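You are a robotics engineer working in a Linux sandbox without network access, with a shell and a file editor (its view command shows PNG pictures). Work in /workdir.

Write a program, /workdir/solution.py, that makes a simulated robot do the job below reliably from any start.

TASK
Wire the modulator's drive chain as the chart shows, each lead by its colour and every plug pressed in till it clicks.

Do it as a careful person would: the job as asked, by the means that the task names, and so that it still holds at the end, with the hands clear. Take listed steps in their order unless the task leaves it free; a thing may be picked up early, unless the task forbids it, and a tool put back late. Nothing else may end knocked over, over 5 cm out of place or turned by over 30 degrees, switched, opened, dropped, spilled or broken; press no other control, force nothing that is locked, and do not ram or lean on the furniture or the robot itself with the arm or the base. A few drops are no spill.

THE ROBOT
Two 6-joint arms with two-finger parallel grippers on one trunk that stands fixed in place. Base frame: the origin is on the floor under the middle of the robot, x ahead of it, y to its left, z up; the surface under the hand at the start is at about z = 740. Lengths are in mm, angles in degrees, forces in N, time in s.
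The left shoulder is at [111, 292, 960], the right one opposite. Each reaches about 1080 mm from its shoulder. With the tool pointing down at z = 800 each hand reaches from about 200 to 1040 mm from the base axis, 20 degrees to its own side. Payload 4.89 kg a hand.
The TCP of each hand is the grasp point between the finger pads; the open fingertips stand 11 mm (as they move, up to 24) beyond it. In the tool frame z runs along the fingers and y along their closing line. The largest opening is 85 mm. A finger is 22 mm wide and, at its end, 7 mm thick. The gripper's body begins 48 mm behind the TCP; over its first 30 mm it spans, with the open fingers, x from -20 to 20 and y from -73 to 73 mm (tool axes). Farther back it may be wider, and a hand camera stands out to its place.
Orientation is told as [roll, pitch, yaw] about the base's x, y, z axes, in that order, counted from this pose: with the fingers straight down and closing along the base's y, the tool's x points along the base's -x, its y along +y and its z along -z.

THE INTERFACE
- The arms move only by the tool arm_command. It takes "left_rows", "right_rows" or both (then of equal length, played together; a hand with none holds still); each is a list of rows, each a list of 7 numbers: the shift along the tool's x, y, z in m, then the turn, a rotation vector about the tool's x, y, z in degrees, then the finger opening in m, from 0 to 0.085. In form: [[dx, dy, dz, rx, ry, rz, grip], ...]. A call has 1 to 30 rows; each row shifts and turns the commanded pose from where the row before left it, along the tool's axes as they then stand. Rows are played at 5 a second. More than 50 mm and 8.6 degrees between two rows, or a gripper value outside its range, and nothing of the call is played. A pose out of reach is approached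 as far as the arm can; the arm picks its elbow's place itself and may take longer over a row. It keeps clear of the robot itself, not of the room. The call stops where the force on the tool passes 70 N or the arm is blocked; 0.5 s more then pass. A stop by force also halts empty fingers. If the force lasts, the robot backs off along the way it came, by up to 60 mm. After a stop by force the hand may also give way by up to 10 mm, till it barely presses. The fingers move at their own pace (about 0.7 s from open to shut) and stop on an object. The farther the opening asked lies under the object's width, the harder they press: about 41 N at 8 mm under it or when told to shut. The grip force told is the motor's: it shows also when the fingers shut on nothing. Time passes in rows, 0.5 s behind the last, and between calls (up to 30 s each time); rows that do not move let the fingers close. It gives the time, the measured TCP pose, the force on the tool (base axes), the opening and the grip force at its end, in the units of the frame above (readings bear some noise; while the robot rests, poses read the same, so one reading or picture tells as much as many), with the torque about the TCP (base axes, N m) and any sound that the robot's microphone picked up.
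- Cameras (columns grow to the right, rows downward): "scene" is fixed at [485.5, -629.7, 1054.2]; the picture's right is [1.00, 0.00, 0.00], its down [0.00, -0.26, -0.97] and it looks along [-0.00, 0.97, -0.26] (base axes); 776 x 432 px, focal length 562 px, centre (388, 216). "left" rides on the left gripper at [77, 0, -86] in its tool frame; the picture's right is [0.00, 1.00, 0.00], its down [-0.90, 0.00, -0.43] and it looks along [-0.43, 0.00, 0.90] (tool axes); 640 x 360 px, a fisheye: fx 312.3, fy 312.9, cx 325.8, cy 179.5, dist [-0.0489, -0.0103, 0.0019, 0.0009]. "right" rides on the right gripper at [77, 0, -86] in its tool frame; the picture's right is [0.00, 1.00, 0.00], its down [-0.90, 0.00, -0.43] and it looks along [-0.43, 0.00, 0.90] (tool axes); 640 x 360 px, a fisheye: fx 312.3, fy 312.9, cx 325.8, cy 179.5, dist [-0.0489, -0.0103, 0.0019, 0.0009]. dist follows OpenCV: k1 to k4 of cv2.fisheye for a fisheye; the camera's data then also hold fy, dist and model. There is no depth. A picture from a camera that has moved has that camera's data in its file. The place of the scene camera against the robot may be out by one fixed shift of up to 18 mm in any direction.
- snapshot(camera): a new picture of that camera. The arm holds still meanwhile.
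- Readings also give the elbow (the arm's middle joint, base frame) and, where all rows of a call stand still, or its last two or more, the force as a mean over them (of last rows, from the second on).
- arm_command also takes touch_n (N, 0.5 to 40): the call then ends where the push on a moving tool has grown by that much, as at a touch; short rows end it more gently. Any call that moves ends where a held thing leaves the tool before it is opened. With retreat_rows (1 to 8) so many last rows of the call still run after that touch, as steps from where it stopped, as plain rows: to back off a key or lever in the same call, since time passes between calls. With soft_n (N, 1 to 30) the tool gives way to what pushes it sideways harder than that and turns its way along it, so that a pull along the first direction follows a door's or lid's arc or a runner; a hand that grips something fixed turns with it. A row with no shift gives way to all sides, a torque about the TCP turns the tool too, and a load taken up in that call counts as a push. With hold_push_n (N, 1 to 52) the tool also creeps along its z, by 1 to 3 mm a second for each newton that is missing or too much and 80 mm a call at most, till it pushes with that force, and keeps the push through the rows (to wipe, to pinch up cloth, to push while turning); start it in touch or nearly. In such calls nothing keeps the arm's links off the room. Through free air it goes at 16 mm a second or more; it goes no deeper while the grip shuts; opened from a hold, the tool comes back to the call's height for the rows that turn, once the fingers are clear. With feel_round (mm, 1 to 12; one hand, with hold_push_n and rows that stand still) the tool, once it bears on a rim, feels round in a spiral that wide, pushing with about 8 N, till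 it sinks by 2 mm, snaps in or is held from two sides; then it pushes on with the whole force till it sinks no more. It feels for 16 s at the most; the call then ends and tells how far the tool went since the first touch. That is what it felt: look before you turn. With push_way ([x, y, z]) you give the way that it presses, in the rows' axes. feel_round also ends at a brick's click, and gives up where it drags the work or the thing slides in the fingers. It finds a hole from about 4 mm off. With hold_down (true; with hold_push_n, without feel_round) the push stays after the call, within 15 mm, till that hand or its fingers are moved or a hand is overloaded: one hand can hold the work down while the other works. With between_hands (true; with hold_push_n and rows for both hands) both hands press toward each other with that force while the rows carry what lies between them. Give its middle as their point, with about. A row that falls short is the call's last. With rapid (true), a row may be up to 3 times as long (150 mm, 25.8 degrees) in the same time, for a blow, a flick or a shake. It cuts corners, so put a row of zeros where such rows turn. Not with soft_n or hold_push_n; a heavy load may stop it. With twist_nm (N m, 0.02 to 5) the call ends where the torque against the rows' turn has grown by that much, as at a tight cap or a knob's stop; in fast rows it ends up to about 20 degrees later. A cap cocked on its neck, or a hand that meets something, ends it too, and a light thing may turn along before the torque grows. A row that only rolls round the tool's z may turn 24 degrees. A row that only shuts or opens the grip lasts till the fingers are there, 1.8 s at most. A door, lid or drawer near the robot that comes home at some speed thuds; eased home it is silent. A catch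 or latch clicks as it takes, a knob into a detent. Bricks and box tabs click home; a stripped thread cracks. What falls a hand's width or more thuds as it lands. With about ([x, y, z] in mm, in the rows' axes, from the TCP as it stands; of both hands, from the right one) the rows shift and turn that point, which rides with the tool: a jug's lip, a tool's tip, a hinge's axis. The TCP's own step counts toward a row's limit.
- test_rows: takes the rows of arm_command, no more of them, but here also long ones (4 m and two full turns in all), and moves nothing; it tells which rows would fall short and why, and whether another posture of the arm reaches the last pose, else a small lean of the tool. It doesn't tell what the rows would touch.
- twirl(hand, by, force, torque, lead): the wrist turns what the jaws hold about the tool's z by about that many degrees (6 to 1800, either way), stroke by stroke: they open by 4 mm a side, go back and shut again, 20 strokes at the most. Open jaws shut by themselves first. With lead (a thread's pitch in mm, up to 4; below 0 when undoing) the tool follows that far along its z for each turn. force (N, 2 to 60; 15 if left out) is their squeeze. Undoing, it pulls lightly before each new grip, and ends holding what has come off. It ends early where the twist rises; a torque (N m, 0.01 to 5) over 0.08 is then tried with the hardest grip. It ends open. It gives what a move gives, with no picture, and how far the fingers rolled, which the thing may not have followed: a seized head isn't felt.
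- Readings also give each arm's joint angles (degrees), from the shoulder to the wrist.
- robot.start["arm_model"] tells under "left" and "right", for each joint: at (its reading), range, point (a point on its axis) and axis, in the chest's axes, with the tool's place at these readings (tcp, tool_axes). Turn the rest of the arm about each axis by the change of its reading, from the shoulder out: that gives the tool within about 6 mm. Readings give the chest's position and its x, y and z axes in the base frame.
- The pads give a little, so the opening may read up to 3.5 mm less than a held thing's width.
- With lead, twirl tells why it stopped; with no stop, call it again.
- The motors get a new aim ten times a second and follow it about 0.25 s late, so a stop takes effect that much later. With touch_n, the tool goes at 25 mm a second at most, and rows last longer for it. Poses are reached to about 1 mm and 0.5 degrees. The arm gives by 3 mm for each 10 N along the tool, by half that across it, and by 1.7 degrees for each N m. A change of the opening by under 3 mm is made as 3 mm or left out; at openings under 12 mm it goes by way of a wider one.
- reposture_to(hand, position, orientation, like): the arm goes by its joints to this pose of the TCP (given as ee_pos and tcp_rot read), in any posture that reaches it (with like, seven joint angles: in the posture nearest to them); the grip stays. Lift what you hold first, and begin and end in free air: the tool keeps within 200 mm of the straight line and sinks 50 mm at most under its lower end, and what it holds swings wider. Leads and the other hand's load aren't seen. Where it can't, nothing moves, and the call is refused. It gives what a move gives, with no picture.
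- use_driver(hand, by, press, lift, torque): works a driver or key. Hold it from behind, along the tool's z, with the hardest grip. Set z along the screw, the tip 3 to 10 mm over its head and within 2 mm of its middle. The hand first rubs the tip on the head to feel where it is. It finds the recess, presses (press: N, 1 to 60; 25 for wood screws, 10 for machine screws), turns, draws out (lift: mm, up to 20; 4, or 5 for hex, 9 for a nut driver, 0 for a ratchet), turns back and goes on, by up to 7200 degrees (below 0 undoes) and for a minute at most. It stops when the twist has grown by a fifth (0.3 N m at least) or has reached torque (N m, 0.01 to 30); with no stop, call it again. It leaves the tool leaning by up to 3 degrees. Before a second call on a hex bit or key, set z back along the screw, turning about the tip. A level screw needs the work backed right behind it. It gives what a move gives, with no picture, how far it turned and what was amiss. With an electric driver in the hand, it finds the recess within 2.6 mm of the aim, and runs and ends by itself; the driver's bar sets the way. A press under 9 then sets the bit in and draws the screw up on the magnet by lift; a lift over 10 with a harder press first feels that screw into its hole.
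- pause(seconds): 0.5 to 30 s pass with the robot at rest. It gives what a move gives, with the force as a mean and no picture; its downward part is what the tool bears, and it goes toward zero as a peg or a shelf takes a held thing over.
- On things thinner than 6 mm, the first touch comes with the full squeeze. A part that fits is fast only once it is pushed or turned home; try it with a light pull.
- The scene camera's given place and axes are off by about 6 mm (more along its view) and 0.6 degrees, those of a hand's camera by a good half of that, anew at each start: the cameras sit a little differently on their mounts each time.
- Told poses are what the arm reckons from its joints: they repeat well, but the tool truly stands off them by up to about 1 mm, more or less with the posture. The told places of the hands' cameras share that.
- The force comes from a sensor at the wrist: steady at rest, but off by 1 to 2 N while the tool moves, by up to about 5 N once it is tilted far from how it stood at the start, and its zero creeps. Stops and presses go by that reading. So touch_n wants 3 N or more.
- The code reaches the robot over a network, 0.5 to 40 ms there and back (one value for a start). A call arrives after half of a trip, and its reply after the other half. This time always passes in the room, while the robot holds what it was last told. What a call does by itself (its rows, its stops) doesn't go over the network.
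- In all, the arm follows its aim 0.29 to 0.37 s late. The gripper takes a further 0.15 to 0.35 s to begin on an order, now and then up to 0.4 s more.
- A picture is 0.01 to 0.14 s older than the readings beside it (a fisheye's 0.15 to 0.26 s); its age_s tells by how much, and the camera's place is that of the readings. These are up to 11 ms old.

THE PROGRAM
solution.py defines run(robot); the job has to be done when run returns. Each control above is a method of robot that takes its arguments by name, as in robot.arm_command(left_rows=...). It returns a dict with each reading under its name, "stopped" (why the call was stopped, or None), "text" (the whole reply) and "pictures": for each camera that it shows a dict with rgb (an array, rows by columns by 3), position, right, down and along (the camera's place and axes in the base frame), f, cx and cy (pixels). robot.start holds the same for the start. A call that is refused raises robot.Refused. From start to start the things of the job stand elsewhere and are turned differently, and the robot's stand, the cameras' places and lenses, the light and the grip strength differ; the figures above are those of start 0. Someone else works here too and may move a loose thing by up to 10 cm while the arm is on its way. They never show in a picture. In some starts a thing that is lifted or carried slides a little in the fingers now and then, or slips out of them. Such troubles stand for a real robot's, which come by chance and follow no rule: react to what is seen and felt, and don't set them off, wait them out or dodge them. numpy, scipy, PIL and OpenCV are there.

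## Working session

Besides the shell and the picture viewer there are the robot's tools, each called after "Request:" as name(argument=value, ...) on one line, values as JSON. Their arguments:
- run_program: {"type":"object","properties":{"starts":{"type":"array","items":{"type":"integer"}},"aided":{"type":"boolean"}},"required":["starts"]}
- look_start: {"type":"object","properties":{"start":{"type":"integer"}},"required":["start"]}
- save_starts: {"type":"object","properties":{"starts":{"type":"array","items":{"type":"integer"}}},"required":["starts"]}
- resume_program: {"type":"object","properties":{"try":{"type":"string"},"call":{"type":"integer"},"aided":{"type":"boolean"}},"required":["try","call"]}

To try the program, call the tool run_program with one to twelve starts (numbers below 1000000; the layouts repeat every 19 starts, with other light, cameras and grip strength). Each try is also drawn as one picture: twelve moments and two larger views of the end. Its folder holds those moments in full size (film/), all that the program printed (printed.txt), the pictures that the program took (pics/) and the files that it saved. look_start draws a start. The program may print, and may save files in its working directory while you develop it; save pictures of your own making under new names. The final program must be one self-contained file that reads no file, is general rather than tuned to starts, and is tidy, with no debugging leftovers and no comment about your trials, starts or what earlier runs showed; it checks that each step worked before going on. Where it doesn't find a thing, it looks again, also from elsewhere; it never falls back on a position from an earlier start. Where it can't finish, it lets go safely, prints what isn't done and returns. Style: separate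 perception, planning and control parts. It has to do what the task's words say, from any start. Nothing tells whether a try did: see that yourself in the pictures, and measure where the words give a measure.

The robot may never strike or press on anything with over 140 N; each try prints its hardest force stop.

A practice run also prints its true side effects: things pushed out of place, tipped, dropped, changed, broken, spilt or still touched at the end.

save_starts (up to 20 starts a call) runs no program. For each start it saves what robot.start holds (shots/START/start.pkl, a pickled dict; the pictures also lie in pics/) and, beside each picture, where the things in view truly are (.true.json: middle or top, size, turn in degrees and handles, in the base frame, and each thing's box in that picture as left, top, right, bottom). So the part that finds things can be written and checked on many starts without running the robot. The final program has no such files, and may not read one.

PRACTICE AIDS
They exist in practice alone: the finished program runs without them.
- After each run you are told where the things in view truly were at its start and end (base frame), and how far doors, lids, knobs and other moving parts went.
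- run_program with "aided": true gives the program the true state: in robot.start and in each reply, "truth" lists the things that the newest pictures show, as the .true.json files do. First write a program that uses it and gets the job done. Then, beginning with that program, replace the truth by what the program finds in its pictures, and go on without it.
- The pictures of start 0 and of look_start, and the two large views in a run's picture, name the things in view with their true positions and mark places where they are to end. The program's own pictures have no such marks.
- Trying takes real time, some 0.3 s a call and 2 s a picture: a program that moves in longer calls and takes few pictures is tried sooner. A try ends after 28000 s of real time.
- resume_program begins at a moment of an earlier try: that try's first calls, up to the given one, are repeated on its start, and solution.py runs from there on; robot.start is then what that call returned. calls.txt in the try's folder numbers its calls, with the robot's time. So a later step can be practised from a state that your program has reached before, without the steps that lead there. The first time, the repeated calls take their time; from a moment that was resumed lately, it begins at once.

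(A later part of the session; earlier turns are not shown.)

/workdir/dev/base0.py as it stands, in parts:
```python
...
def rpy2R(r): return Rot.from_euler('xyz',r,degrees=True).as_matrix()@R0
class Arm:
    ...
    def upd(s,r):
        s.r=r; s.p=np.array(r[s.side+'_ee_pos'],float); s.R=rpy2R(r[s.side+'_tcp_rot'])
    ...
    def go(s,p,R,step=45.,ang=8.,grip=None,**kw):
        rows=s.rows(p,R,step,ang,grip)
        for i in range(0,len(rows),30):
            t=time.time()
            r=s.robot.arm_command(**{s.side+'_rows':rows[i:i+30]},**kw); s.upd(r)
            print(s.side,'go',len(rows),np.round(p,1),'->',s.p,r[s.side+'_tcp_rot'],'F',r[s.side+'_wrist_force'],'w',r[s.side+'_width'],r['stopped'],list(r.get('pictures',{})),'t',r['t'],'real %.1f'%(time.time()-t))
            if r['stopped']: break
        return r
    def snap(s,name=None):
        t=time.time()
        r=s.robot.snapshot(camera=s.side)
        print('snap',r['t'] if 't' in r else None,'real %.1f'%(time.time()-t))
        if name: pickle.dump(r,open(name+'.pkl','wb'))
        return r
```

View /workdir/tmp/a.png

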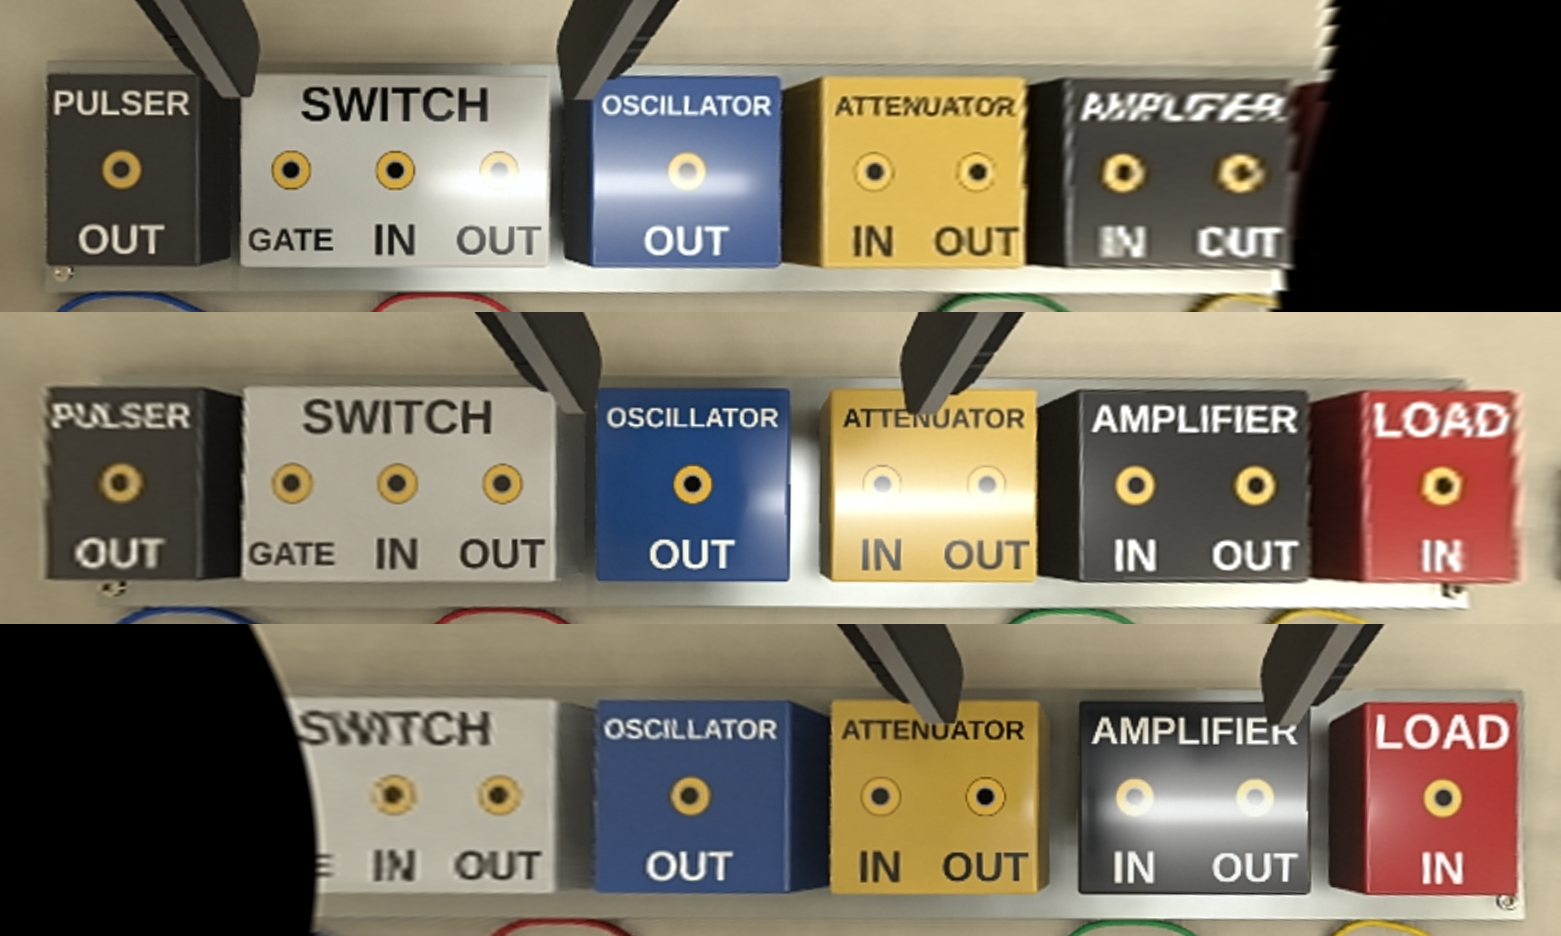

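View /workdir/tmp/b.png

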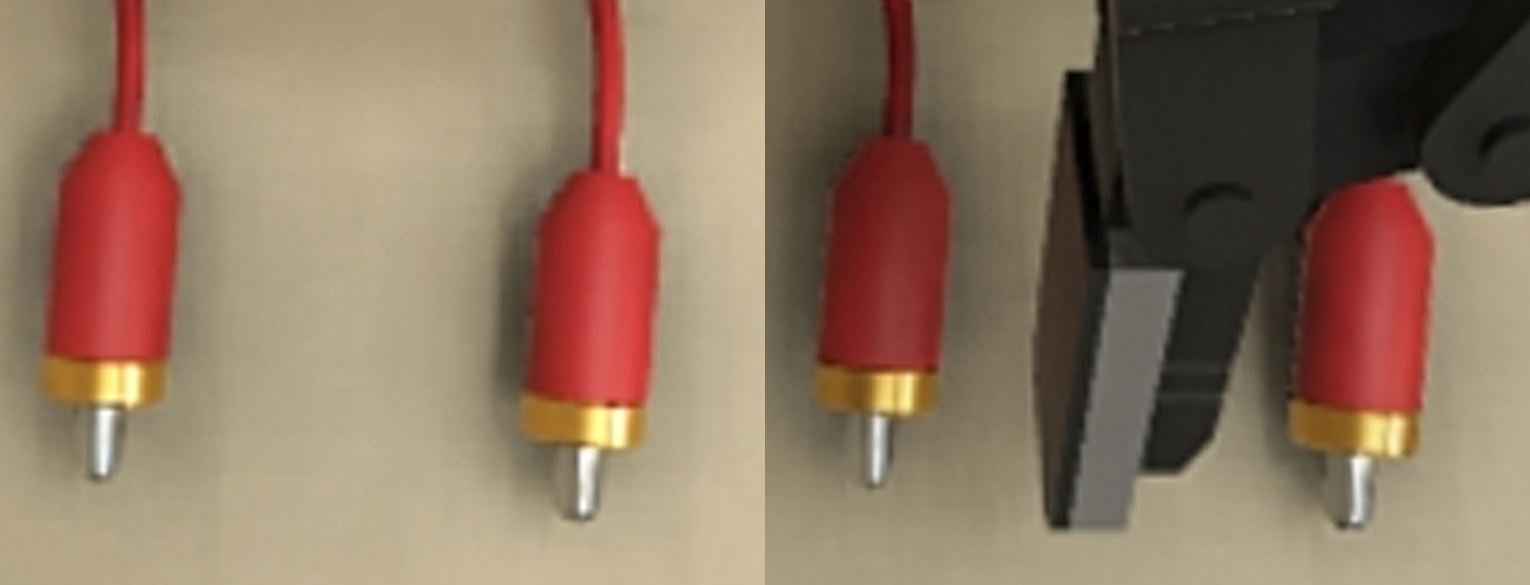

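```bash
cd /workdir; cat >> dev/base0.py <<'EOF'
CAM_P=np.array([77.,0,-86]); CAM_R=np.array([[0,1,0],[-0.9026,0,-0.4305],[-0.4305,0,0.9026]]).T
def look(eye,target,up):
    eye=np.array(eye,float); a=np.array(target,float)-eye; a/=np.linalg.norm(a)
    d=-np.array(up,float); d-=a*(d@a); d/=np.linalg.norm(d)
    R=np.stack([np.cross(d,a),d,a],1)@CAM_R.T
    return eye-R@CAM_P,R
def cmd(arm,rows,**kw):
    r=arm.robot.arm_command(**{arm.side+'_rows':[[float(v) for v in x] for x in rows]},**kw); arm.upd(r)
    print('cmd',kw,arm.p,r[arm.side+'_tcp_rot'],'F',r[arm.side+'_wrist_force'],'T',r[arm.side+'_torque'],'w',r[arm.side+'_width'],r[arm.side+'_gripper_force'],r['stopped'],r['t'],[ (k,r[k]) for k in r if not k.startswith(('left','right','chest')) and k not in('text','truth','pictures','t','stopped')])
    return r
def plugs(r,col):
    return [t for t in r['truth'] if t['name']==col+' coax plug']
EOF
cat dev/base0.py > solution.py; cat >> solution.py <<'EOF'
def run(robot):
    L=Arm(robot,'left'); Rr=Arm(robot,'right')
    Rr.go(*look([560,-60,900],[530,250,830],[0,0,1]))
    c=np.array([426,285,747.]); yaw=-5
    tipd=np.array([-np.cos(np.radians(yaw)),-np.sin(np.radians(yaw)),0])
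    g=c-tipd*5+[0,0,9]
    R=rpy2R([0,45,yaw])
    L.go(g+[0,0,100],R,grip=0.03)
    Rr.snap()
    L.go(g+[0,0,15],R)
    L.go(g-[0,0,14],R,step=3,touch_n=5)
    Rr.snap()
    L.go(L.p+[0,0,1.5],R)
    cmd(L,[[0,0,0,0,0,0,0]]*3); L.grip=0
    pg=L.p.copy(); Rg=L.R.copy()
    tip_t=Rg.T@(c+tipd*20-pg); ax_t=Rg.T@tipd
    print('tip',tip_t,ax_t)
    L.snap()
    L.go(L.p+[0,0,100],R,step=20)
    Rr.snap(); L.snap()
    R=rpy2R([0,-45,0])
    jack=np.array([614.3,224.6,771])
    L.go(jack+[-60,0,80]-R@tip_t,R,ang=6)
    Rr.snap(); robot.snapshot(camera='scene')
    L.go(jack+[0,0,10]-R@tip_t,R,step=15)
    Rr.snap(); L.snap()
    L.go(jack+[0,0,-12]-R@tip_t,R,step=2,touch_n=5)
    Rr.snap(); L.snap()
    r=cmd(L,[[0,0,0,0,0,0,0]]*3,hold_push_n=40,feel_round=4,push_way=list(L.R.T@[0,0,-1.]))
    print(r['text'])
    Rr.snap(); L.snap()
    cmd(L,[[0,0,0,0,0,0,0.028]]*3); L.grip=0.028
    L.go(L.p-L.R[:,2]*60,R,step=15)
    r=Rr.snap(); L.snap(); r=robot.snapshot(camera='scene')
    print(plugs(r,'red'))
EOF
```

```text
(no output)
```

Request:
run_program(starts=[0], aided=true)

```text
start 0: the program ran to its end; ended at 43 s after 29 calls; force stops 0; side effects: dp input is still touched; rf red lead is still touched; picture: runs/004_start0/film.png
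truly, at the start (base frame, mm): blue coax lead middle [514.0, 434.0, 742.0]; blue coax plug middle [432.0, 406.0, 747.0], turned -74.0 degrees; blue coax plug middle [447.0, 356.0, 747.0], turned -74.0 degrees; red coax lead middle [508.0, 291.0, 742.0]; red coax plug middle [426.0, 285.0, 747.0], turned -95.0 degrees; red coax plug middle [422.0, 231.0, 747.0], turned -95.0 degrees; white coax lead middle [441.0, 138.0, 743.0]; white coax plug middle [354.0, 194.0, 747.0], turned -107.0 degrees; white coax plug middle [338.0, 142.0, 747.0], turned -107.0 degrees; green coax lead middle [508.0, 62.0, 743.0]; green coax plug middle [435.0, 123.0, 747.0], turned -92.0 degrees; green coax plug middle [433.0, 69.0, 747.0], turned -92.0 degrees; yellow coax lead middle [500.0, -88.0, 743.0]; yellow coax plug middle [409.0, -94.0, 747.0], turned -88.0 degrees; yellow coax plug middle [411.0, -147.0, 747.0], turned -88.0 degrees; slotted holder middle [598.0, -190.0, 757.0], turned -90.0 degrees
truly, at the end (base frame, mm): blue coax lead middle [514.0, 434.0, 742.0]; blue coax plug middle [432.0, 406.0, 747.0], turned -74.0 degrees; blue coax plug middle [447.0, 356.0, 747.0], turned -74.0 degrees; red coax lead middle [540.0, 255.0, 785.0]; red coax plug middle [560.0, 225.0, 808.0], turned -74.0 degrees; red coax plug middle [426.0, 228.0, 747.0], turned -104.0 degrees; white coax lead middle [441.0, 138.0, 743.0]; white coax plug middle [354.0, 194.0, 747.0], turned -107.0 degrees; white coax plug middle [338.0, 142.0, 747.0], turned -107.0 degrees; green coax lead middle [508.0, 62.0, 743.0]; green coax plug middle [435.0, 123.0, 747.0], turned -92.0 degrees; green coax plug middle [433.0, 69.0, 747.0], turned -92.0 degrees; yellow coax lead middle [500.0, -88.0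, 743.0]; yellow coax plug middle [409.0, -94.0, 747.0], turned -88.0 degrees; yellow coax plug middle [411.0, -147.0, 747.0], turned -88.0 degrees; slotted holder middle [598.0, -190.0, 757.0], turned -90.0 degrees
one real 0.6
left go 12 [595.2 224.2 784.5] -> [595.2 224.3 800.8] [-0.1, -45.1, 0.0] F [1.6, -0.3, 1.1] w 14.1 stopped in row 7 (left hand): the force on the tool changed by as much as was asked; the commanded pose now lies on the row's line, as far along as the tool got [] t 21.3 real 2.9
snap None real 0.6
snap None real 0.6
cmd {'hold_push_n': 40, 'feel_round': 4, 'push_way': [np.float64(0.7083398377245289), np.float64(0.0012319776749866952), np.float64(0.7058704955750712)]} [598.5 218.9 800.4] [0.1, -47.8, -2.6] F [3.2, 3.6, 7.9] T [-0.04, 0.15, 0.05] w 14.1 41.1 None 38.7 [('the left tool went since the first touch', [3.6, -5.3, -0.4]), ('the right wrist leant on something, up to 18 N', ''), ('hardest press of base, trunk or arm so far', '70 N'), ('stops so far', 1)]
t: 38.7
left_ee_pos: [598.5, 218.9, 800.4]
left_tcp_rot: [0.1, -47.8, -2.6]
left_wrist_force: [3.2, 3.6, 7.9]
left_mean force: [1.48, -0.09, 9.77]
left_torque: [-0.04, 0.15, 0.05]
left_width: 14.1
left_gripper_force: 41.1
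left_joint angles: [9.1, 41.3, 0.0, 133.2, 222.1, 94.9, 4.4]
left_elbow: [335.9, 369.1, 1278.9]
right_ee_pos: [552.5, 34.5, 859.5]
right_tcp_rot: [153.0, 81.2, 71.9]
right_wrist_force: [0.1, -1.9, -1.1]
right_mean force: [-0.1, -1.9, -1.18]
right_torque: [0.09, -0.01, -0.03]
right_width: 85.2
right_gripper_force: 0.2
right_joint angles: [8.8, 67.8, 0.0, 69.8, -39.7, 7.8, -91.3]
right_elbow: [448.1, -353.0, 1121.0]
left joints allow a turn about the tool's z of: [180.0, -170.0]
the left tool went since the first touch: [3.6, -5.3, -0.4]
the right wrist leant on something, up to 18 N
chest position: [-0.2, 0.1, 960.0]
chest axes: [[1.0, 0.0, 0.0003], [0.0, 1.0, -0.0001], [-0.0003, 0.0001, 1.0]]
hardest press of base, trunk or arm so far: 70 N
stops so far: 1
snap None real 0.7
snap None real 0.5
cmd {} [598.3 218.9 800.5] [0.0, -47.9, -2.6] F [2.1, 0.2, 0.0] T [-0.04, 0.24, 0.01] w 27.6 0.0 None 40.8 [('the right wrist leant on something, up to 8 N', ''), ('hardest press of base, trunk or arm so far', '70 N'), ('stops so far', 1)]
left go 5 [553.8 220.9 840.7] -> [553.9 219.9 837. ] [0.3, -44.7, -0.5] F [1.7, 0.2, -0.1] w 27.6 None [] t 42.5 real 3.0
snap None real 0.6
snap None real 0.6
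[{'name': 'red coax plug', 'centre': [560.0, 225.0, 808.0], 'size': [14.0, 14.0, 40.0], 'yaw': -74.0, 'tilt': 7, 'foot_top_z': [787.0, 829.0]}, {'name': 'red coax plug', 'centre': [426.0, 228.0, 747.0], 'size': [14.0, 14.0, 40.0], 'yaw': -104.0, 'tilt': 90, 'foot_top_z': [738.0, 756.0]}]
```

```bash
cd /workdir; grep -v snap runs/004_start0/printed.txt | head -16 | cut -c1-260; cat > dev/mont.py <<'EOF'
import sys,cv2,numpy as np
def mont(fs,cols,scale,out='tmp/a.png'):
    ims=[]
    for f in fs:
        im=cv2.imread(f); im=cv2.resize(im,(int(640*scale),int(360*scale)),interpolation=cv2.INTER_AREA if scale<1 else cv2.INTER_CUBIC)
        cv2.putText(im,f.split('/')[-1][:-4],(5,15),0,0.5,(255,0,255),1); ims.append(im)
    while len(ims)%cols: ims.append(np.zeros_like(ims[0]))
    cv2.imwrite(out,np.vstack([np.hstack(ims[i:i+cols]) for i in range(0,len(ims),cols)]))
if __name__=='__main__':
    mont(sys.argv[3:],int(sys.argv[1]),float(sys.argv[2]))
EOF
python3 dev/mont.py 3 0.85 $(ls runs/004_start0/pics/*.png | tail -n +4 | head -15)
```

```text
right go 16 [550.3  40.5 844. ] -> [552.6  34.6 859.5] [153.4, 81.3, 72.3] F [-0.3, -1.9, -1.5] w 85.2 stopped in row 16 (right hand): the arm was blocked (hand on something outside); the commanded pose is now the measured one [] t 4.4 real 2.2
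left go 6 [431.  284.6 856. ] -> [430.5 284.7 856.2] [0.3, 45.1, -5.0] F [-1.2, 0.1, -1.3] w 30.3 None [] t 6.3 real 1.2
left go 2 [431.  284.6 771. ] -> [432.1 284.7 770.7] [-0.4, 45.0, -5.2] F [-1.0, 0.8, -0.7] w 30.3 None [] t 7.5 real 0.8
left go 10 [431.  284.6 742. ] -> [431.6 283.9 764.5] [-0.4, 44.8, -5.2] F [-0.4, 0.2, -0.3] w 30.3 stopped in row 5 (left hand): the force on the tool changed by as much as was asked; the commanded pose now lies on the row's line, as far along as the tool got
left go 1 [431.6 283.9 766. ] -> [431.5 284.  766. ] [0.3, 44.8, -4.8] F [-0.9, 0.6, -0.7] w 30.3 None [] t 9.8 real 0.6
cmd {} [431.5 284.1 766.1] [0.2, 45.1, -4.8] F [-0.5, 0.2, -0.8] T [-0.03, 0.01, -0.01] w 14.1 40.5 None 11.5 [('the right wrist leant on something, up to 6 N', ''), ('hardest press of base, trunk or arm so far', '70 N'), ('stops so far', 1)]
tip [ 4.50989162  0.39617522 31.58598365] [0.70586727 0.00101808 0.70834339]
left go 5 [431.5 284.1 866.1] -> [430.9 284.3 866.2] [0.2, 45.1, -4.8] F [-0.7, 0.3, -1.5] w 14.1 None [] t 13.3 real 2.4
left go 16 [535.2 224.2 876.5] -> [535.  223.9 876.4] [-0.1, -45.1, 0.0] F [1.8, -0.1, 0.1] w 14.1 None [] t 17.2 real 6.5
left go 7 [595.2 224.2 806.5] -> [595.3 224.3 807.1] [-0.1, -45.1, 0.0] F [1.8, -0.5, 0.2] w 14.1 None [] t 19.4 real 3.6
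left go 12 [595.2 224.2 784.5] -> [595.2 224.3 800.8] [-0.1, -45.1, 0.0] F [1.6, -0.3, 1.1] w 14.1 stopped in row 7 (left hand): the force on the tool changed by as much as was asked; the commanded pose now lies on the row's line, as far along as the tool got 
cmd {'hold_push_n': 40, 'feel_round': 4, 'push_way': [np.float64(0.7083398377245289), np.float64(0.0012319776749866952), np.float64(0.7058704955750712)]} [598.5 218.9 800.4] [0.1, -47.8, -2.6] F [3.2, 3.6, 7.9] T [-0.04, 0.15, 0.05] w 14.1 41.1 None 38.7 [('th
t: 38.7
left_ee_pos: [598.5, 218.9, 800.4]
left_tcp_rot: [0.1, -47.8, -2.6]
left_wrist_force: [3.2, 3.6, 7.9]
```

View /workdir/tmp/a.png

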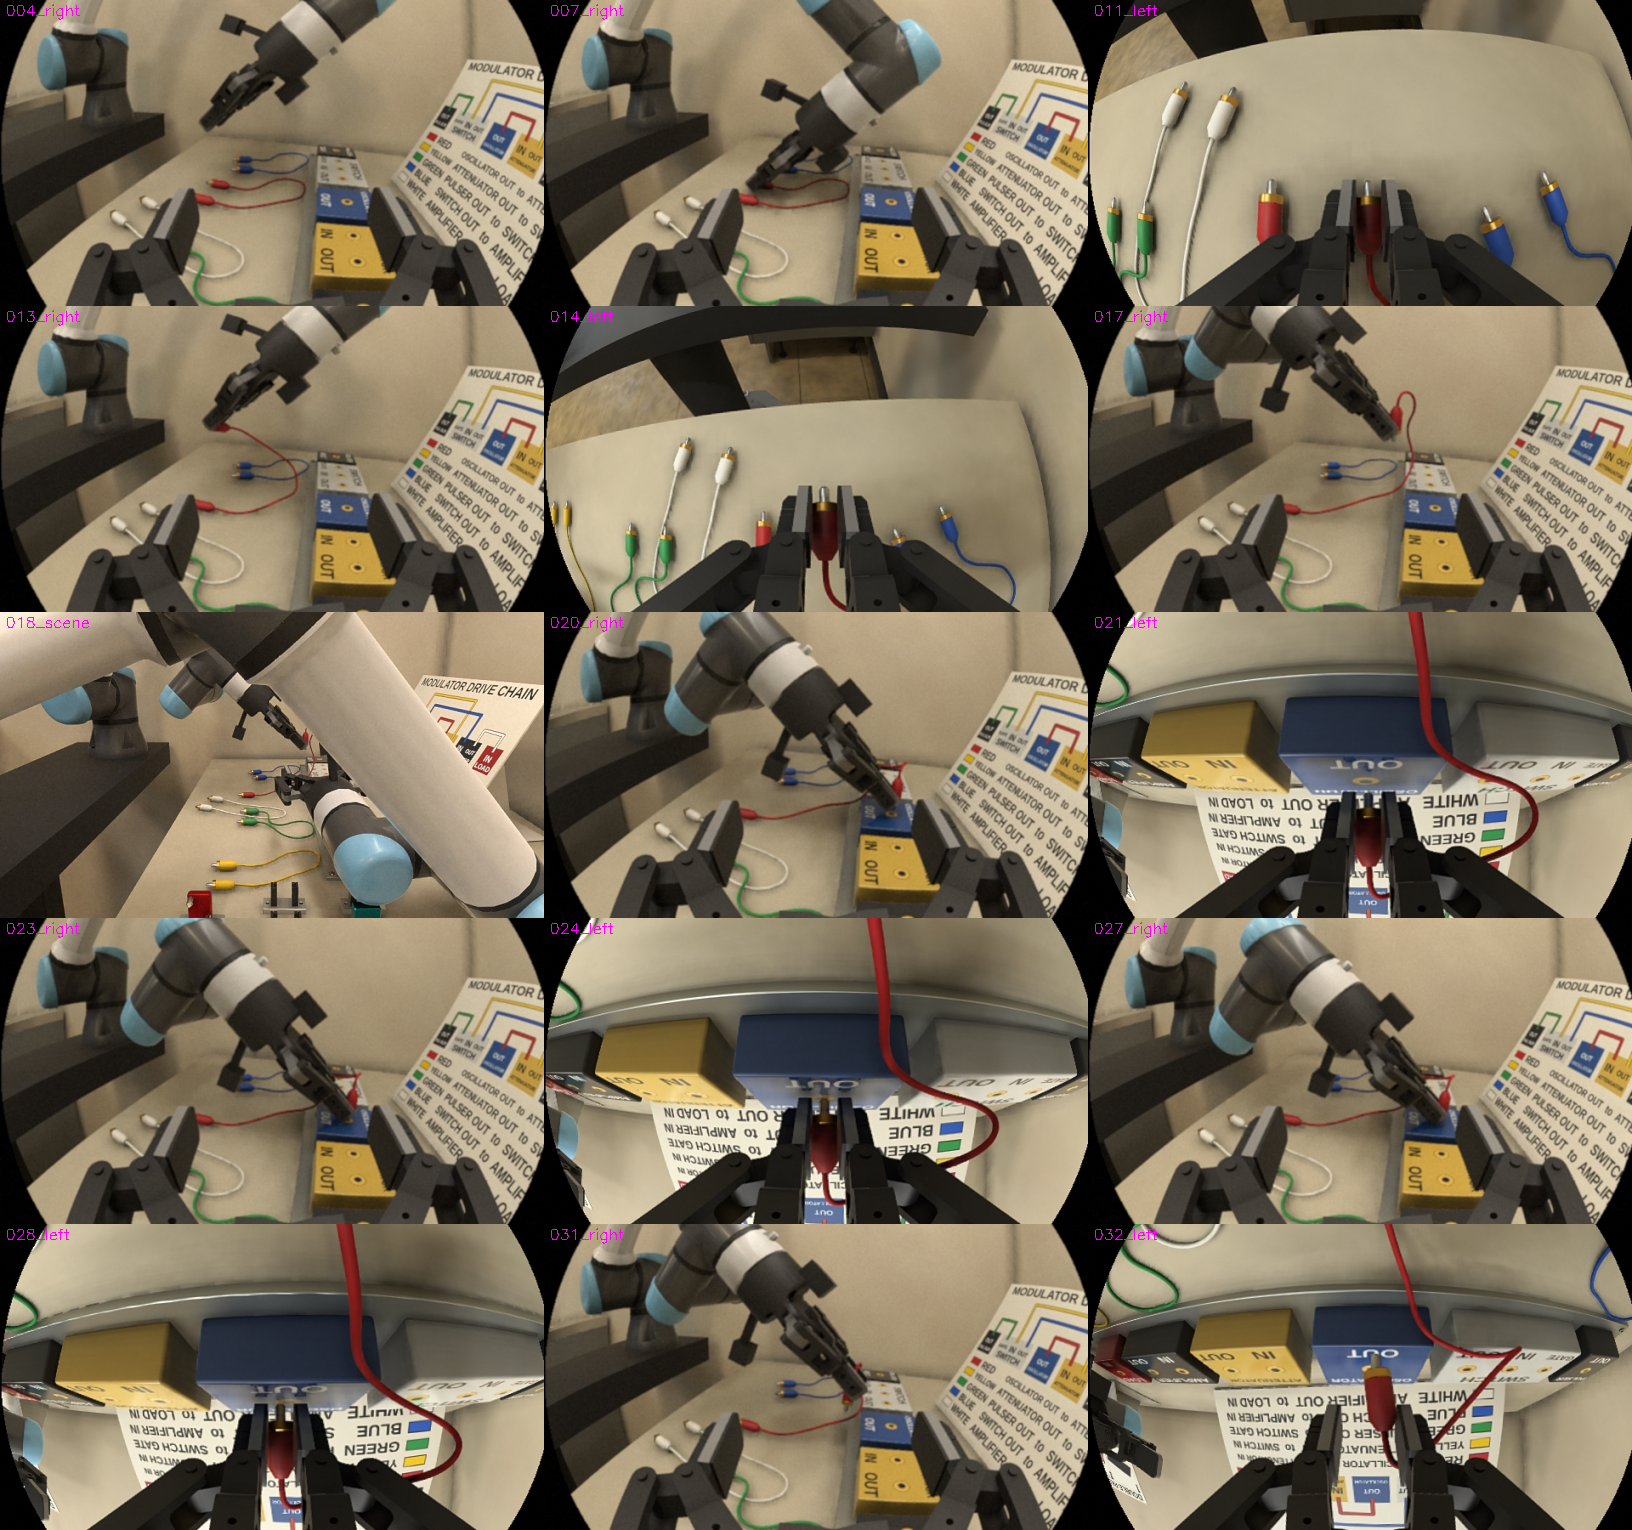

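```bash
cd /workdir; sed -i 's/^        print(.snap.*$//' dev/base0.py; cat >> dev/base0.py <<'EOF'
CORNER=np.array([-11.,0,24])
def pick(L,c,yaw,a=45,back=8):
    tipd=np.array([-np.cos(np.radians(yaw)),-np.sin(np.radians(yaw)),0])
    R=rpy2R([0,a,yaw]); g=c-tipd*back; g[2]=740; g=g-R@CORNER
    L.go(g+[0,0,80],R,grip=0.026)
    L.go(g+[0,0,8],R)
    L.go(g-[0,0,4],R,step=2,touch_n=4)
    L.go(L.p+[0,0,0.8],R)
    cmd(L,[[0,0,0,0,0,0,0]]*3); L.grip=0
    return L.R.T@(c+tipd*20-L.p),R
def insert(L,Rr,jack,tip_t,a=45,off=(0,0,0),yaw=0):
    R=rpy2R([0,a-90,yaw]); jack=jack+off
    L.go(jack+[-90,0,50]-R@tip_t,R,ang=6)
    L.go(jack+[0,0,30]-R@tip_t,R,step=20)
    L.go(jack+[0,0,5]-R@tip_t,R,step=15)
    L.snap(); Rr.snap()
    L.go(jack+[0,0,-14]-R@tip_t,R,step=1.5,touch_n=4)
    print('tip rel jack',L.p+L.R@tip_t-jack)
    r=cmd(L,[[0,0,0,0,0,0,0]]*3,hold_push_n=48,feel_round=4,push_way=[float(v) for v in L.R.T@[0,0,-1.]])
    print('tip rel jack',L.p+L.R@tip_t-jack)
    L.snap()
    cmd(L,[[0,0,0,0,0,0,0.026]]*3); L.grip=0.026
    L.go(L.p-L.R[:,2]*60,R,step=15)
    r=L.snap()
    L.go(L.p+[-30,0,60],R)
JY=443.5-np.array([0,65.5,105.5,145.5,219,292,332,389.5,436,508.5])
EOF
cat dev/base0.py > solution.py; cat >> solution.py <<'EOF'
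def run(robot):
    L=Arm(robot,'left'); Rr=Arm(robot,'right')
    Rr.go(*look([600,-90,990],[560,230,780],[0,0,1]))
    J=lambda i: np.array([614.3,JY[i],771])
    for col,js in (('red',(4,5)),('yellow',(6,2))):
        done=[]
        for j in js:
            L.go([500,200,1000],rpy2R([0,15,0])); r=L.snap()
            ps=[p for p in plugs(r,col)]; print(ps)
            ps=[p for p in ps if p['centre'][2]<760]
            p=max(ps,key=lambda p:p['centre'][1])
            tip_t,R=pick(L,np.array(p['centre']),p['yaw']+90)
            L.go(L.p+[0,0,60],R,step=20)
            insert(L,Rr,J(j),tip_t)
    L.go([560,200,1000],rpy2R([0,15,0])); r=L.snap(); Rr.snap()
EOF
```

```text
(no output)
```

Request:
run_program(starts=[0], aided=true)

```text
start 0: the program ran to its end; ended at 206 s after 88 calls; force stops 0; side effects: none; picture: runs/005_start0/film.png
truly, at the start (base frame, mm): blue coax lead middle [514.0, 434.0, 742.0]; blue coax plug middle [432.0, 406.0, 747.0], turned -74.0 degrees; blue coax plug middle [447.0, 356.0, 747.0], turned -74.0 degrees; red coax lead middle [508.0, 291.0, 742.0]; red coax plug middle [426.0, 285.0, 747.0], turned -95.0 degrees; red coax plug middle [422.0, 231.0, 747.0], turned -95.0 degrees; white coax lead middle [441.0, 138.0, 743.0]; white coax plug middle [354.0, 194.0, 747.0], turned -107.0 degrees; white coax plug middle [338.0, 142.0, 747.0], turned -107.0 degrees; green coax lead middle [508.0, 62.0, 743.0]; green coax plug middle [435.0, 123.0, 747.0], turned -92.0 degrees; green coax plug middle [433.0, 69.0, 747.0], turned -92.0 degrees; yellow coax lead middle [500.0, -88.0, 743.0]; yellow coax plug middle [409.0, -94.0, 747.0], turned -88.0 degrees; yellow coax plug middle [411.0, -147.0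, 747.0], turned -88.0 degrees; slotted holder middle [598.0, -190.0, 757.0], turned -90.0 degrees
truly, at the end (base frame, mm): blue coax lead middle [514.0, 434.0, 742.0]; blue coax plug middle [432.0, 406.0, 747.0], turned -74.0 degrees; blue coax plug middle [447.0, 356.0, 747.0], turned -74.0 degrees; red coax lead middle [603.0, 237.0, 810.0]; red coax plug middle [613.0, 223.0, 789.0], turned -96.0 degrees; red coax plug middle [612.0, 149.0, 792.0], turned -48.0 degrees; white coax lead middle [440.0, 130.0, 743.0]; white coax plug middle [357.0, 189.0, 747.0], turned -113.0 degrees; white coax plug middle [338.0, 143.0, 747.0], turned -107.0 degrees; green coax lead middle [508.0, 62.0, 743.0]; green coax plug middle [435.0, 123.0, 747.0], turned -92.0 degrees; green coax plug middle [433.0, 69.0, 747.0], turned -92.0 degrees; yellow coax lead middle [500.0, -88.0, 743.0]; yellow coax plug middle [409.0, -94.0, 747.0], turned -88.0 degrees; yellow coax plug middle [411.0, -147.0, 747.0], turned -88.0 degrees; slotted holder middle [598.0, -190.0, 757.0], turned -90.0 degrees
, -147.0, 747.0], 'size': [14.0, 14.0, 40.0], 'yaw': -88.0, 'tilt': 90, 'foot_top_z': [739.0, 755.0]}]
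left go 8 [426.2 -93.4 844.7] -> [438.7 -52.8 868.7] [-2.9, 38.4, 4.8] F [-0.3, 29.8, 17.7] w 26.1 None [] t 149.7 real 1.2
left go 3 [426.2 -93.4 772.7] -> [438.4 -53.1 868.4] [-3.0, 38.5, 4.8] F [-1.1, 29.7, 16.9] w 26.1 None [] t 150.6 real 0.5
left go 58 [426.2 -93.4 760.7] -> [438.6 -53.  867.4] [-3.1, 38.4, 4.9] F [-1.2, 29.7, 18.1] w 26.1 None [] t 157.3 real 3.6
left go 58 [426.2 -93.4 760.7] -> [438.4 -53.  867.3] [-3.1, 38.4, 4.9] F [-1.8, 29.6, 17.9] w 26.1 None [] t 163.6 real 3.3
left go 2 [438.4 -53.  868.1] -> [438.4 -53.  867.3] [-3.1, 38.4, 4.9] F [-1.5, 29.6, 17.6] w 26.1 None [] t 164.5 real 0.5
cmd {} [438.9 -53.  867.2] [-2.8, 38.2, 5.2] F [-1.8, 29.3, 17.7] T [-1.52, -1.93, 2.96] w 0.0 33.2 None 166.2 []
left go 3 [438.9 -53.  927.2] -> [438.9 -53.  867.2] [-2.8, 38.2, 5.2] F [-2.0, 29.3, 17.4] w 0.0 None [] t 167.1 real 0.7
left go 14 [410.1 368.7 889.5] -> [445.3 337.2 896.7] [1.7, -36.5, -6.0] F [1.0, -0.3, 0.0] w 0.0 None [] t 170.6 real 2.2
left go 4 [500.1 368.7 869.5] -> [447.1 338.3 895.6] [1.7, -36.5, -6.0] F [1.2, 0.4, -0.1] w 0.0 None [] t 171.5 real 0.6
left go 6 [500.1 368.7 844.5] -> [447.  338.3 895.7] [1.7, -36.5, -6.0] F [1.4, 0.0, 0.0] w 0.0 None [] t 172.4 real 0.5
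left go 63 [500.1 368.7 825.5] -> [447.  338.3 895.7] [1.7, -36.5, -6.0] F [1.3, 0.3, 0.0] w 0.0 None [] t 179.2 real 3.6
left go 63 [500.1 368.7 825.5] -> [447.  338.3 895.7] [1.7, -36.5, -6.0] F [1.6, 0.1, 0.1] w 0.0 None [] t 185.9 real 3.6
left go 63 [500.1 368.7 825.5] -> [447.1 338.3 895.7] [1.7, -36.5, -6.0] F [1.0, 0.1, 0.0] w 0.0 None [] t 187.2 real 0.7
tip rel jack [-67.25047996 -37.23885897  39.39768986]
cmd {'hold_push_n': 48, 'feel_round': 4, 'push_way': [0.5948227867513413, -0.023847413836561228, 0.803503051154553]} [447.  338.3 895.7] [1.7, -36.5, -6.0] F [1.4, 0.1, -0.1] T [-0.03, 0.15, 0.03] w 0.0 32.8 None 199.9 []
tip rel jack [-67.35047996 -37.23885897  39.39768986]
cmd {} [446.9 338.3 895.6] [1.7, -37.0, -6.0] F [0.8, 0.0, 0.1] T [0.0, 0.1, 0.07] w 26.1 0.0 None 201.8 []
left go 4 [410.8 340.3 943.5] -> [445.9 338.3 896.5] [1.7, -37.0, -5.5] F [0.8, -0.5, 0.0] w 26.1 None [] t 202.7 real 0.5
left go 2 [415.9 338.3 956.5] -> [446.  338.2 896.5] [1.7, -37.0, -5.5] F [1.1, -0.2, 0.0] w 26.1 None [] t 203.6 real 0.5
left go 7 [ 560  200 1000] -> [ 558.9  199.  1001.2] [0.3, 15.0, 0.0] F [-0.2, 0.6, -0.3] w 26.1 None [] t 205.7 real 1.0
```

```bash
cd /workdir; head -46 runs/005_start0/printed.txt | sed 's/the commanded pose now.*got//; s/.push_way.: [^]]*]//; s/stopped in row//; s/the force on the tool changed by as much as was asked/touch/' | cut -c1-330 | grep -v "None \[\] t.*real" ; python3 dev/mont.py 3 0.85 $(ls runs/005_start0/pics/*.png | tail -n +4 | head -12)
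```

```text
[{'name': 'red coax plug', 'centre': [426.0, 285.0, 747.0], 'size': [14.0, 14.0, 40.0], 'yaw': -95.0, 'tilt': 90, 'foot_top_z': [740.0, 754.0]}, {'name': 'red coax plug', 'centre': [422.0, 231.0, 747.0], 'size': [14.0, 14.0, 40.0], 'yaw': -95.0, 'tilt': 90, 'foot_top_z': [740.0, 754.0]}]
left go 7 [443.1 283.5 760.7] -> [443.1 283.4 764.7] [0.0, 45.0, -5.2] F [-0.7, 0.7, -0.4] w 26.4  7 (left hand): touch;  [] t 10.4 real 0.9
cmd {} [443.2 283.4 765.6] [0.0, 45.0, -4.7] F [-0.8, 0.9, -1.2] T [-0.1, 0.04, 0.05] w 14.1 41.1 None 13.0 []
left go 14 [595.7 224.2 794.3] -> [595.  223.1 811.1] [-0.2, -45.0, 0.1] F [2.3, -0.8, -0.6] w 13.5  5 (left hand): touch;  [] t 22.7 real 1.8
tip rel jack [-0.69974818 -1.21545044  2.8264639 ]
cmd {'hold_push_n': 48, 'feel_round': 4, } [593.6 222.5 805.5] [-1.0, -46.8, 2.4] F [-1.7, -7.6, 7.5] T [-0.2, 0.27, -0.05] w 13.5 40.4 None 40.0 [('the left tool went since the first touch', [-1.5, -0.8, -4.6])]
tip rel jack [-0.93970388 -1.57170907 -2.1697039 ]
cmd {} [593.6 222.5 805.5] [-1.2, -46.8, 2.5] F [2.7, -0.6, 0.5] T [0.05, 0.3, 0.11] w 26.4 0.0 None 42.1 []
[{'name': 'red coax plug', 'centre': [612.0, 223.0, 789.0], 'size': [14.0, 14.0, 40.0], 'yaw': -96.0, 'tilt': 2, 'foot_top_z': [769.0, 809.0]}, {'name': 'red coax plug', 'centre': [422.0, 226.0, 747.0], 'size': [14.0, 14.0, 40.0], 'yaw': -95.0, 'tilt': 90, 'foot_top_z': [737.0, 757.0]}]
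left go 6 [439.1 224.5 760.7] -> [439.4 224.7 764.6] [0.1, 45.2, -4.8] F [-1.0, 0.5, -0.6] w 26.4  6 (left hand): touch;  [] t 51.8 real 0.9
cmd {} [439.4 224.5 765.4] [-0.3, 44.7, -5.5] F [-1.0, 0.2, -1.0] T [-0.01, -0.02, -0.03] w 14.1 41.4 None 54.6 []
left go 13 [596.1 151.6 794.6] -> [596.3 150.6 812.2] [-0.3, -45.0, 0.0] F [2.4, -2.7, -0.4] w 13.5  3 (left hand): touch;  [] t 63.8 real 1.4
tip rel jack [ 0.20359338 -1.24915251  3.64127086]
cmd {'hold_push_n': 48, 'feel_round': 4, } [593.4 147.7 807. ] [1.8, -46.1, 3.3] F [1.0, -4.3, 8.2] T [-0.09, 0.06, 0.02] w 14.1 40.9 None 81.3 [('the left tool went since the first touch', [-2.9, -3.1, -3.9])]
tip rel jack [-2.08303738 -1.61726012 -1.19285441]
cmd {} [593.3 147.7 807. ] [1.8, -46.1, 3.3] F [1.7, -0.1, 0.0] T [0.02, 0.17, 0.08] w 26.4 0.1 None 83.5 []
[{'name': 'yellow coax plug', 'centre': [409.0, -94.0, 747.0], 'size': [14.0, 14.0, 40.0], 'yaw': -88.0, 'tilt': 90, 'foot_top_z': [740.0, 754.0]}, {'name': 'yellow coax plug', 'centre': [411.0, -147.0, 747.0], 'size': [14.0, 14.0, 40.0], 'yaw': -88.0, 'tilt': 90, 'foot_top_z': [739.0, 755.0]}]
cmd {} [438.  -53.2 867.6] [-3.3, 38.4, 4.8] F [-2.4, 29.3, 17.2] T [-1.54, -1.92, 2.98] w 0.0 33.6 None 107.7 []
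```

View /workdir/tmp/a.png

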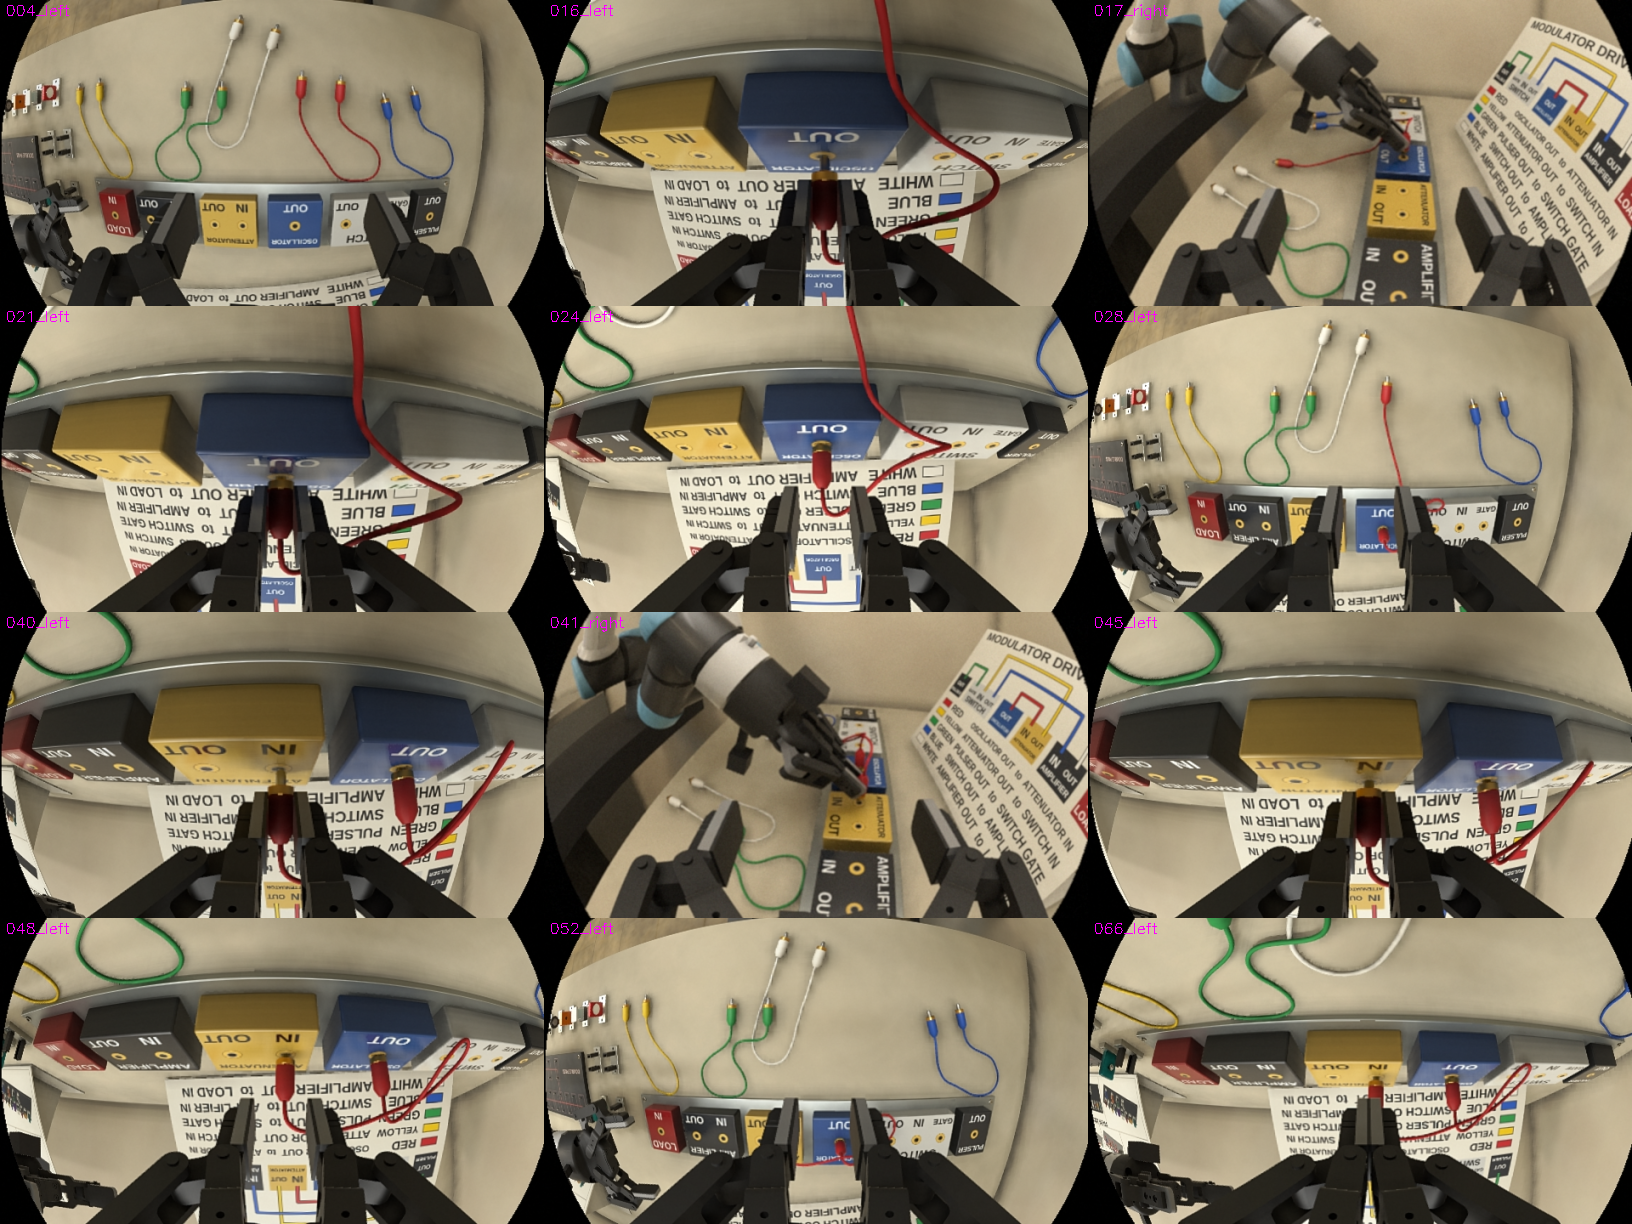

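```bash
cd /workdir; sed -n 8,20p runs/005_start0/calls.txt; sed -n 8,12p runs/005_start0/printed.txt | cut -c1-200; cat dev/base0.py > solution.py; cat >> solution.py <<'EOF'
def run(robot):
    L=Arm(robot,'left'); L.grip=0
    def tr():
        r=L.snap()
        print([ (p['centre'],p['tilt']) for p in plugs(r,'red')])
    cmd(L,[[0,0,0,0,0,0,0]]*3); tr()
    R=L.R.copy()
    C=R@np.diag([.15,.15,.3])@R.T
    d=R.T@np.array([-1.2,-1,0])/1000
    cmd(L,[[*d,0,0,0,0]]+[[0,0,0,0,0,0,0]]*2)
    for i in range(22):
        v=np.array([0,0,-1.]) if i<8 else C@np.array([0,0,-1.])/C[2,2]*1.3
        d=R.T@v/1000
        cmd(L,[[*d,0,0,0,0]]+[[0,0,0,0,0,0,0]]*2)
        if i%3==0: tr()
        if L.r['left_wrist_force'][2]>50: break
    tr()
EOF
```

```text
8 13.0 s arm_command
9 14.3 s arm_command
10 18.3 s arm_command
11 20.0 s arm_command
12 21.1 s arm_command
13 21.1 s snapshot
14 21.1 s snapshot
15 22.7 s arm_command
16 40.0 s arm_command
17 40.0 s snapshot
18 42.1 s arm_command
19 43.8 s arm_command
20 43.9 s snapshot
cmd {} [443.2 283.4 765.6] [0.0, 45.0, -4.7] F [-0.8, 0.9, -1.2] T [-0.1, 0.04, 0.05] w 14.1 41.1 None 13.0 []
left go 3 [443.2 283.4 825.6] -> [442.9 283.7 825.7] [0.0, 45.0, -4.7] F [-1.2, 0.3, -1.3] w 14.1 None [] t 14.3 real 1.6
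left go 16 [505.7 224.2 858.3] -> [504.9 223.3 858.1] [-0.1, -45.2, -0.2] F [1.3, 0.0, 0.0] w 14.1 None [] t 18.3 real 5.9
left go 5 [595.7 224.2 838.3] -> [596.1 224.8 837.7] [-0.1, -45.1, -0.2] F [0.9, -0.1, 0.4] w 14.1 None [] t 20.0 real 3.0
left go 2 [595.7 224.2 813.3] -> [595.1 223.1 813.8] [-0.3, -45.1, 0.4] F [1.6, -2.0, 0.9] w 13.5 None [] t 21.1 real 1.7
```

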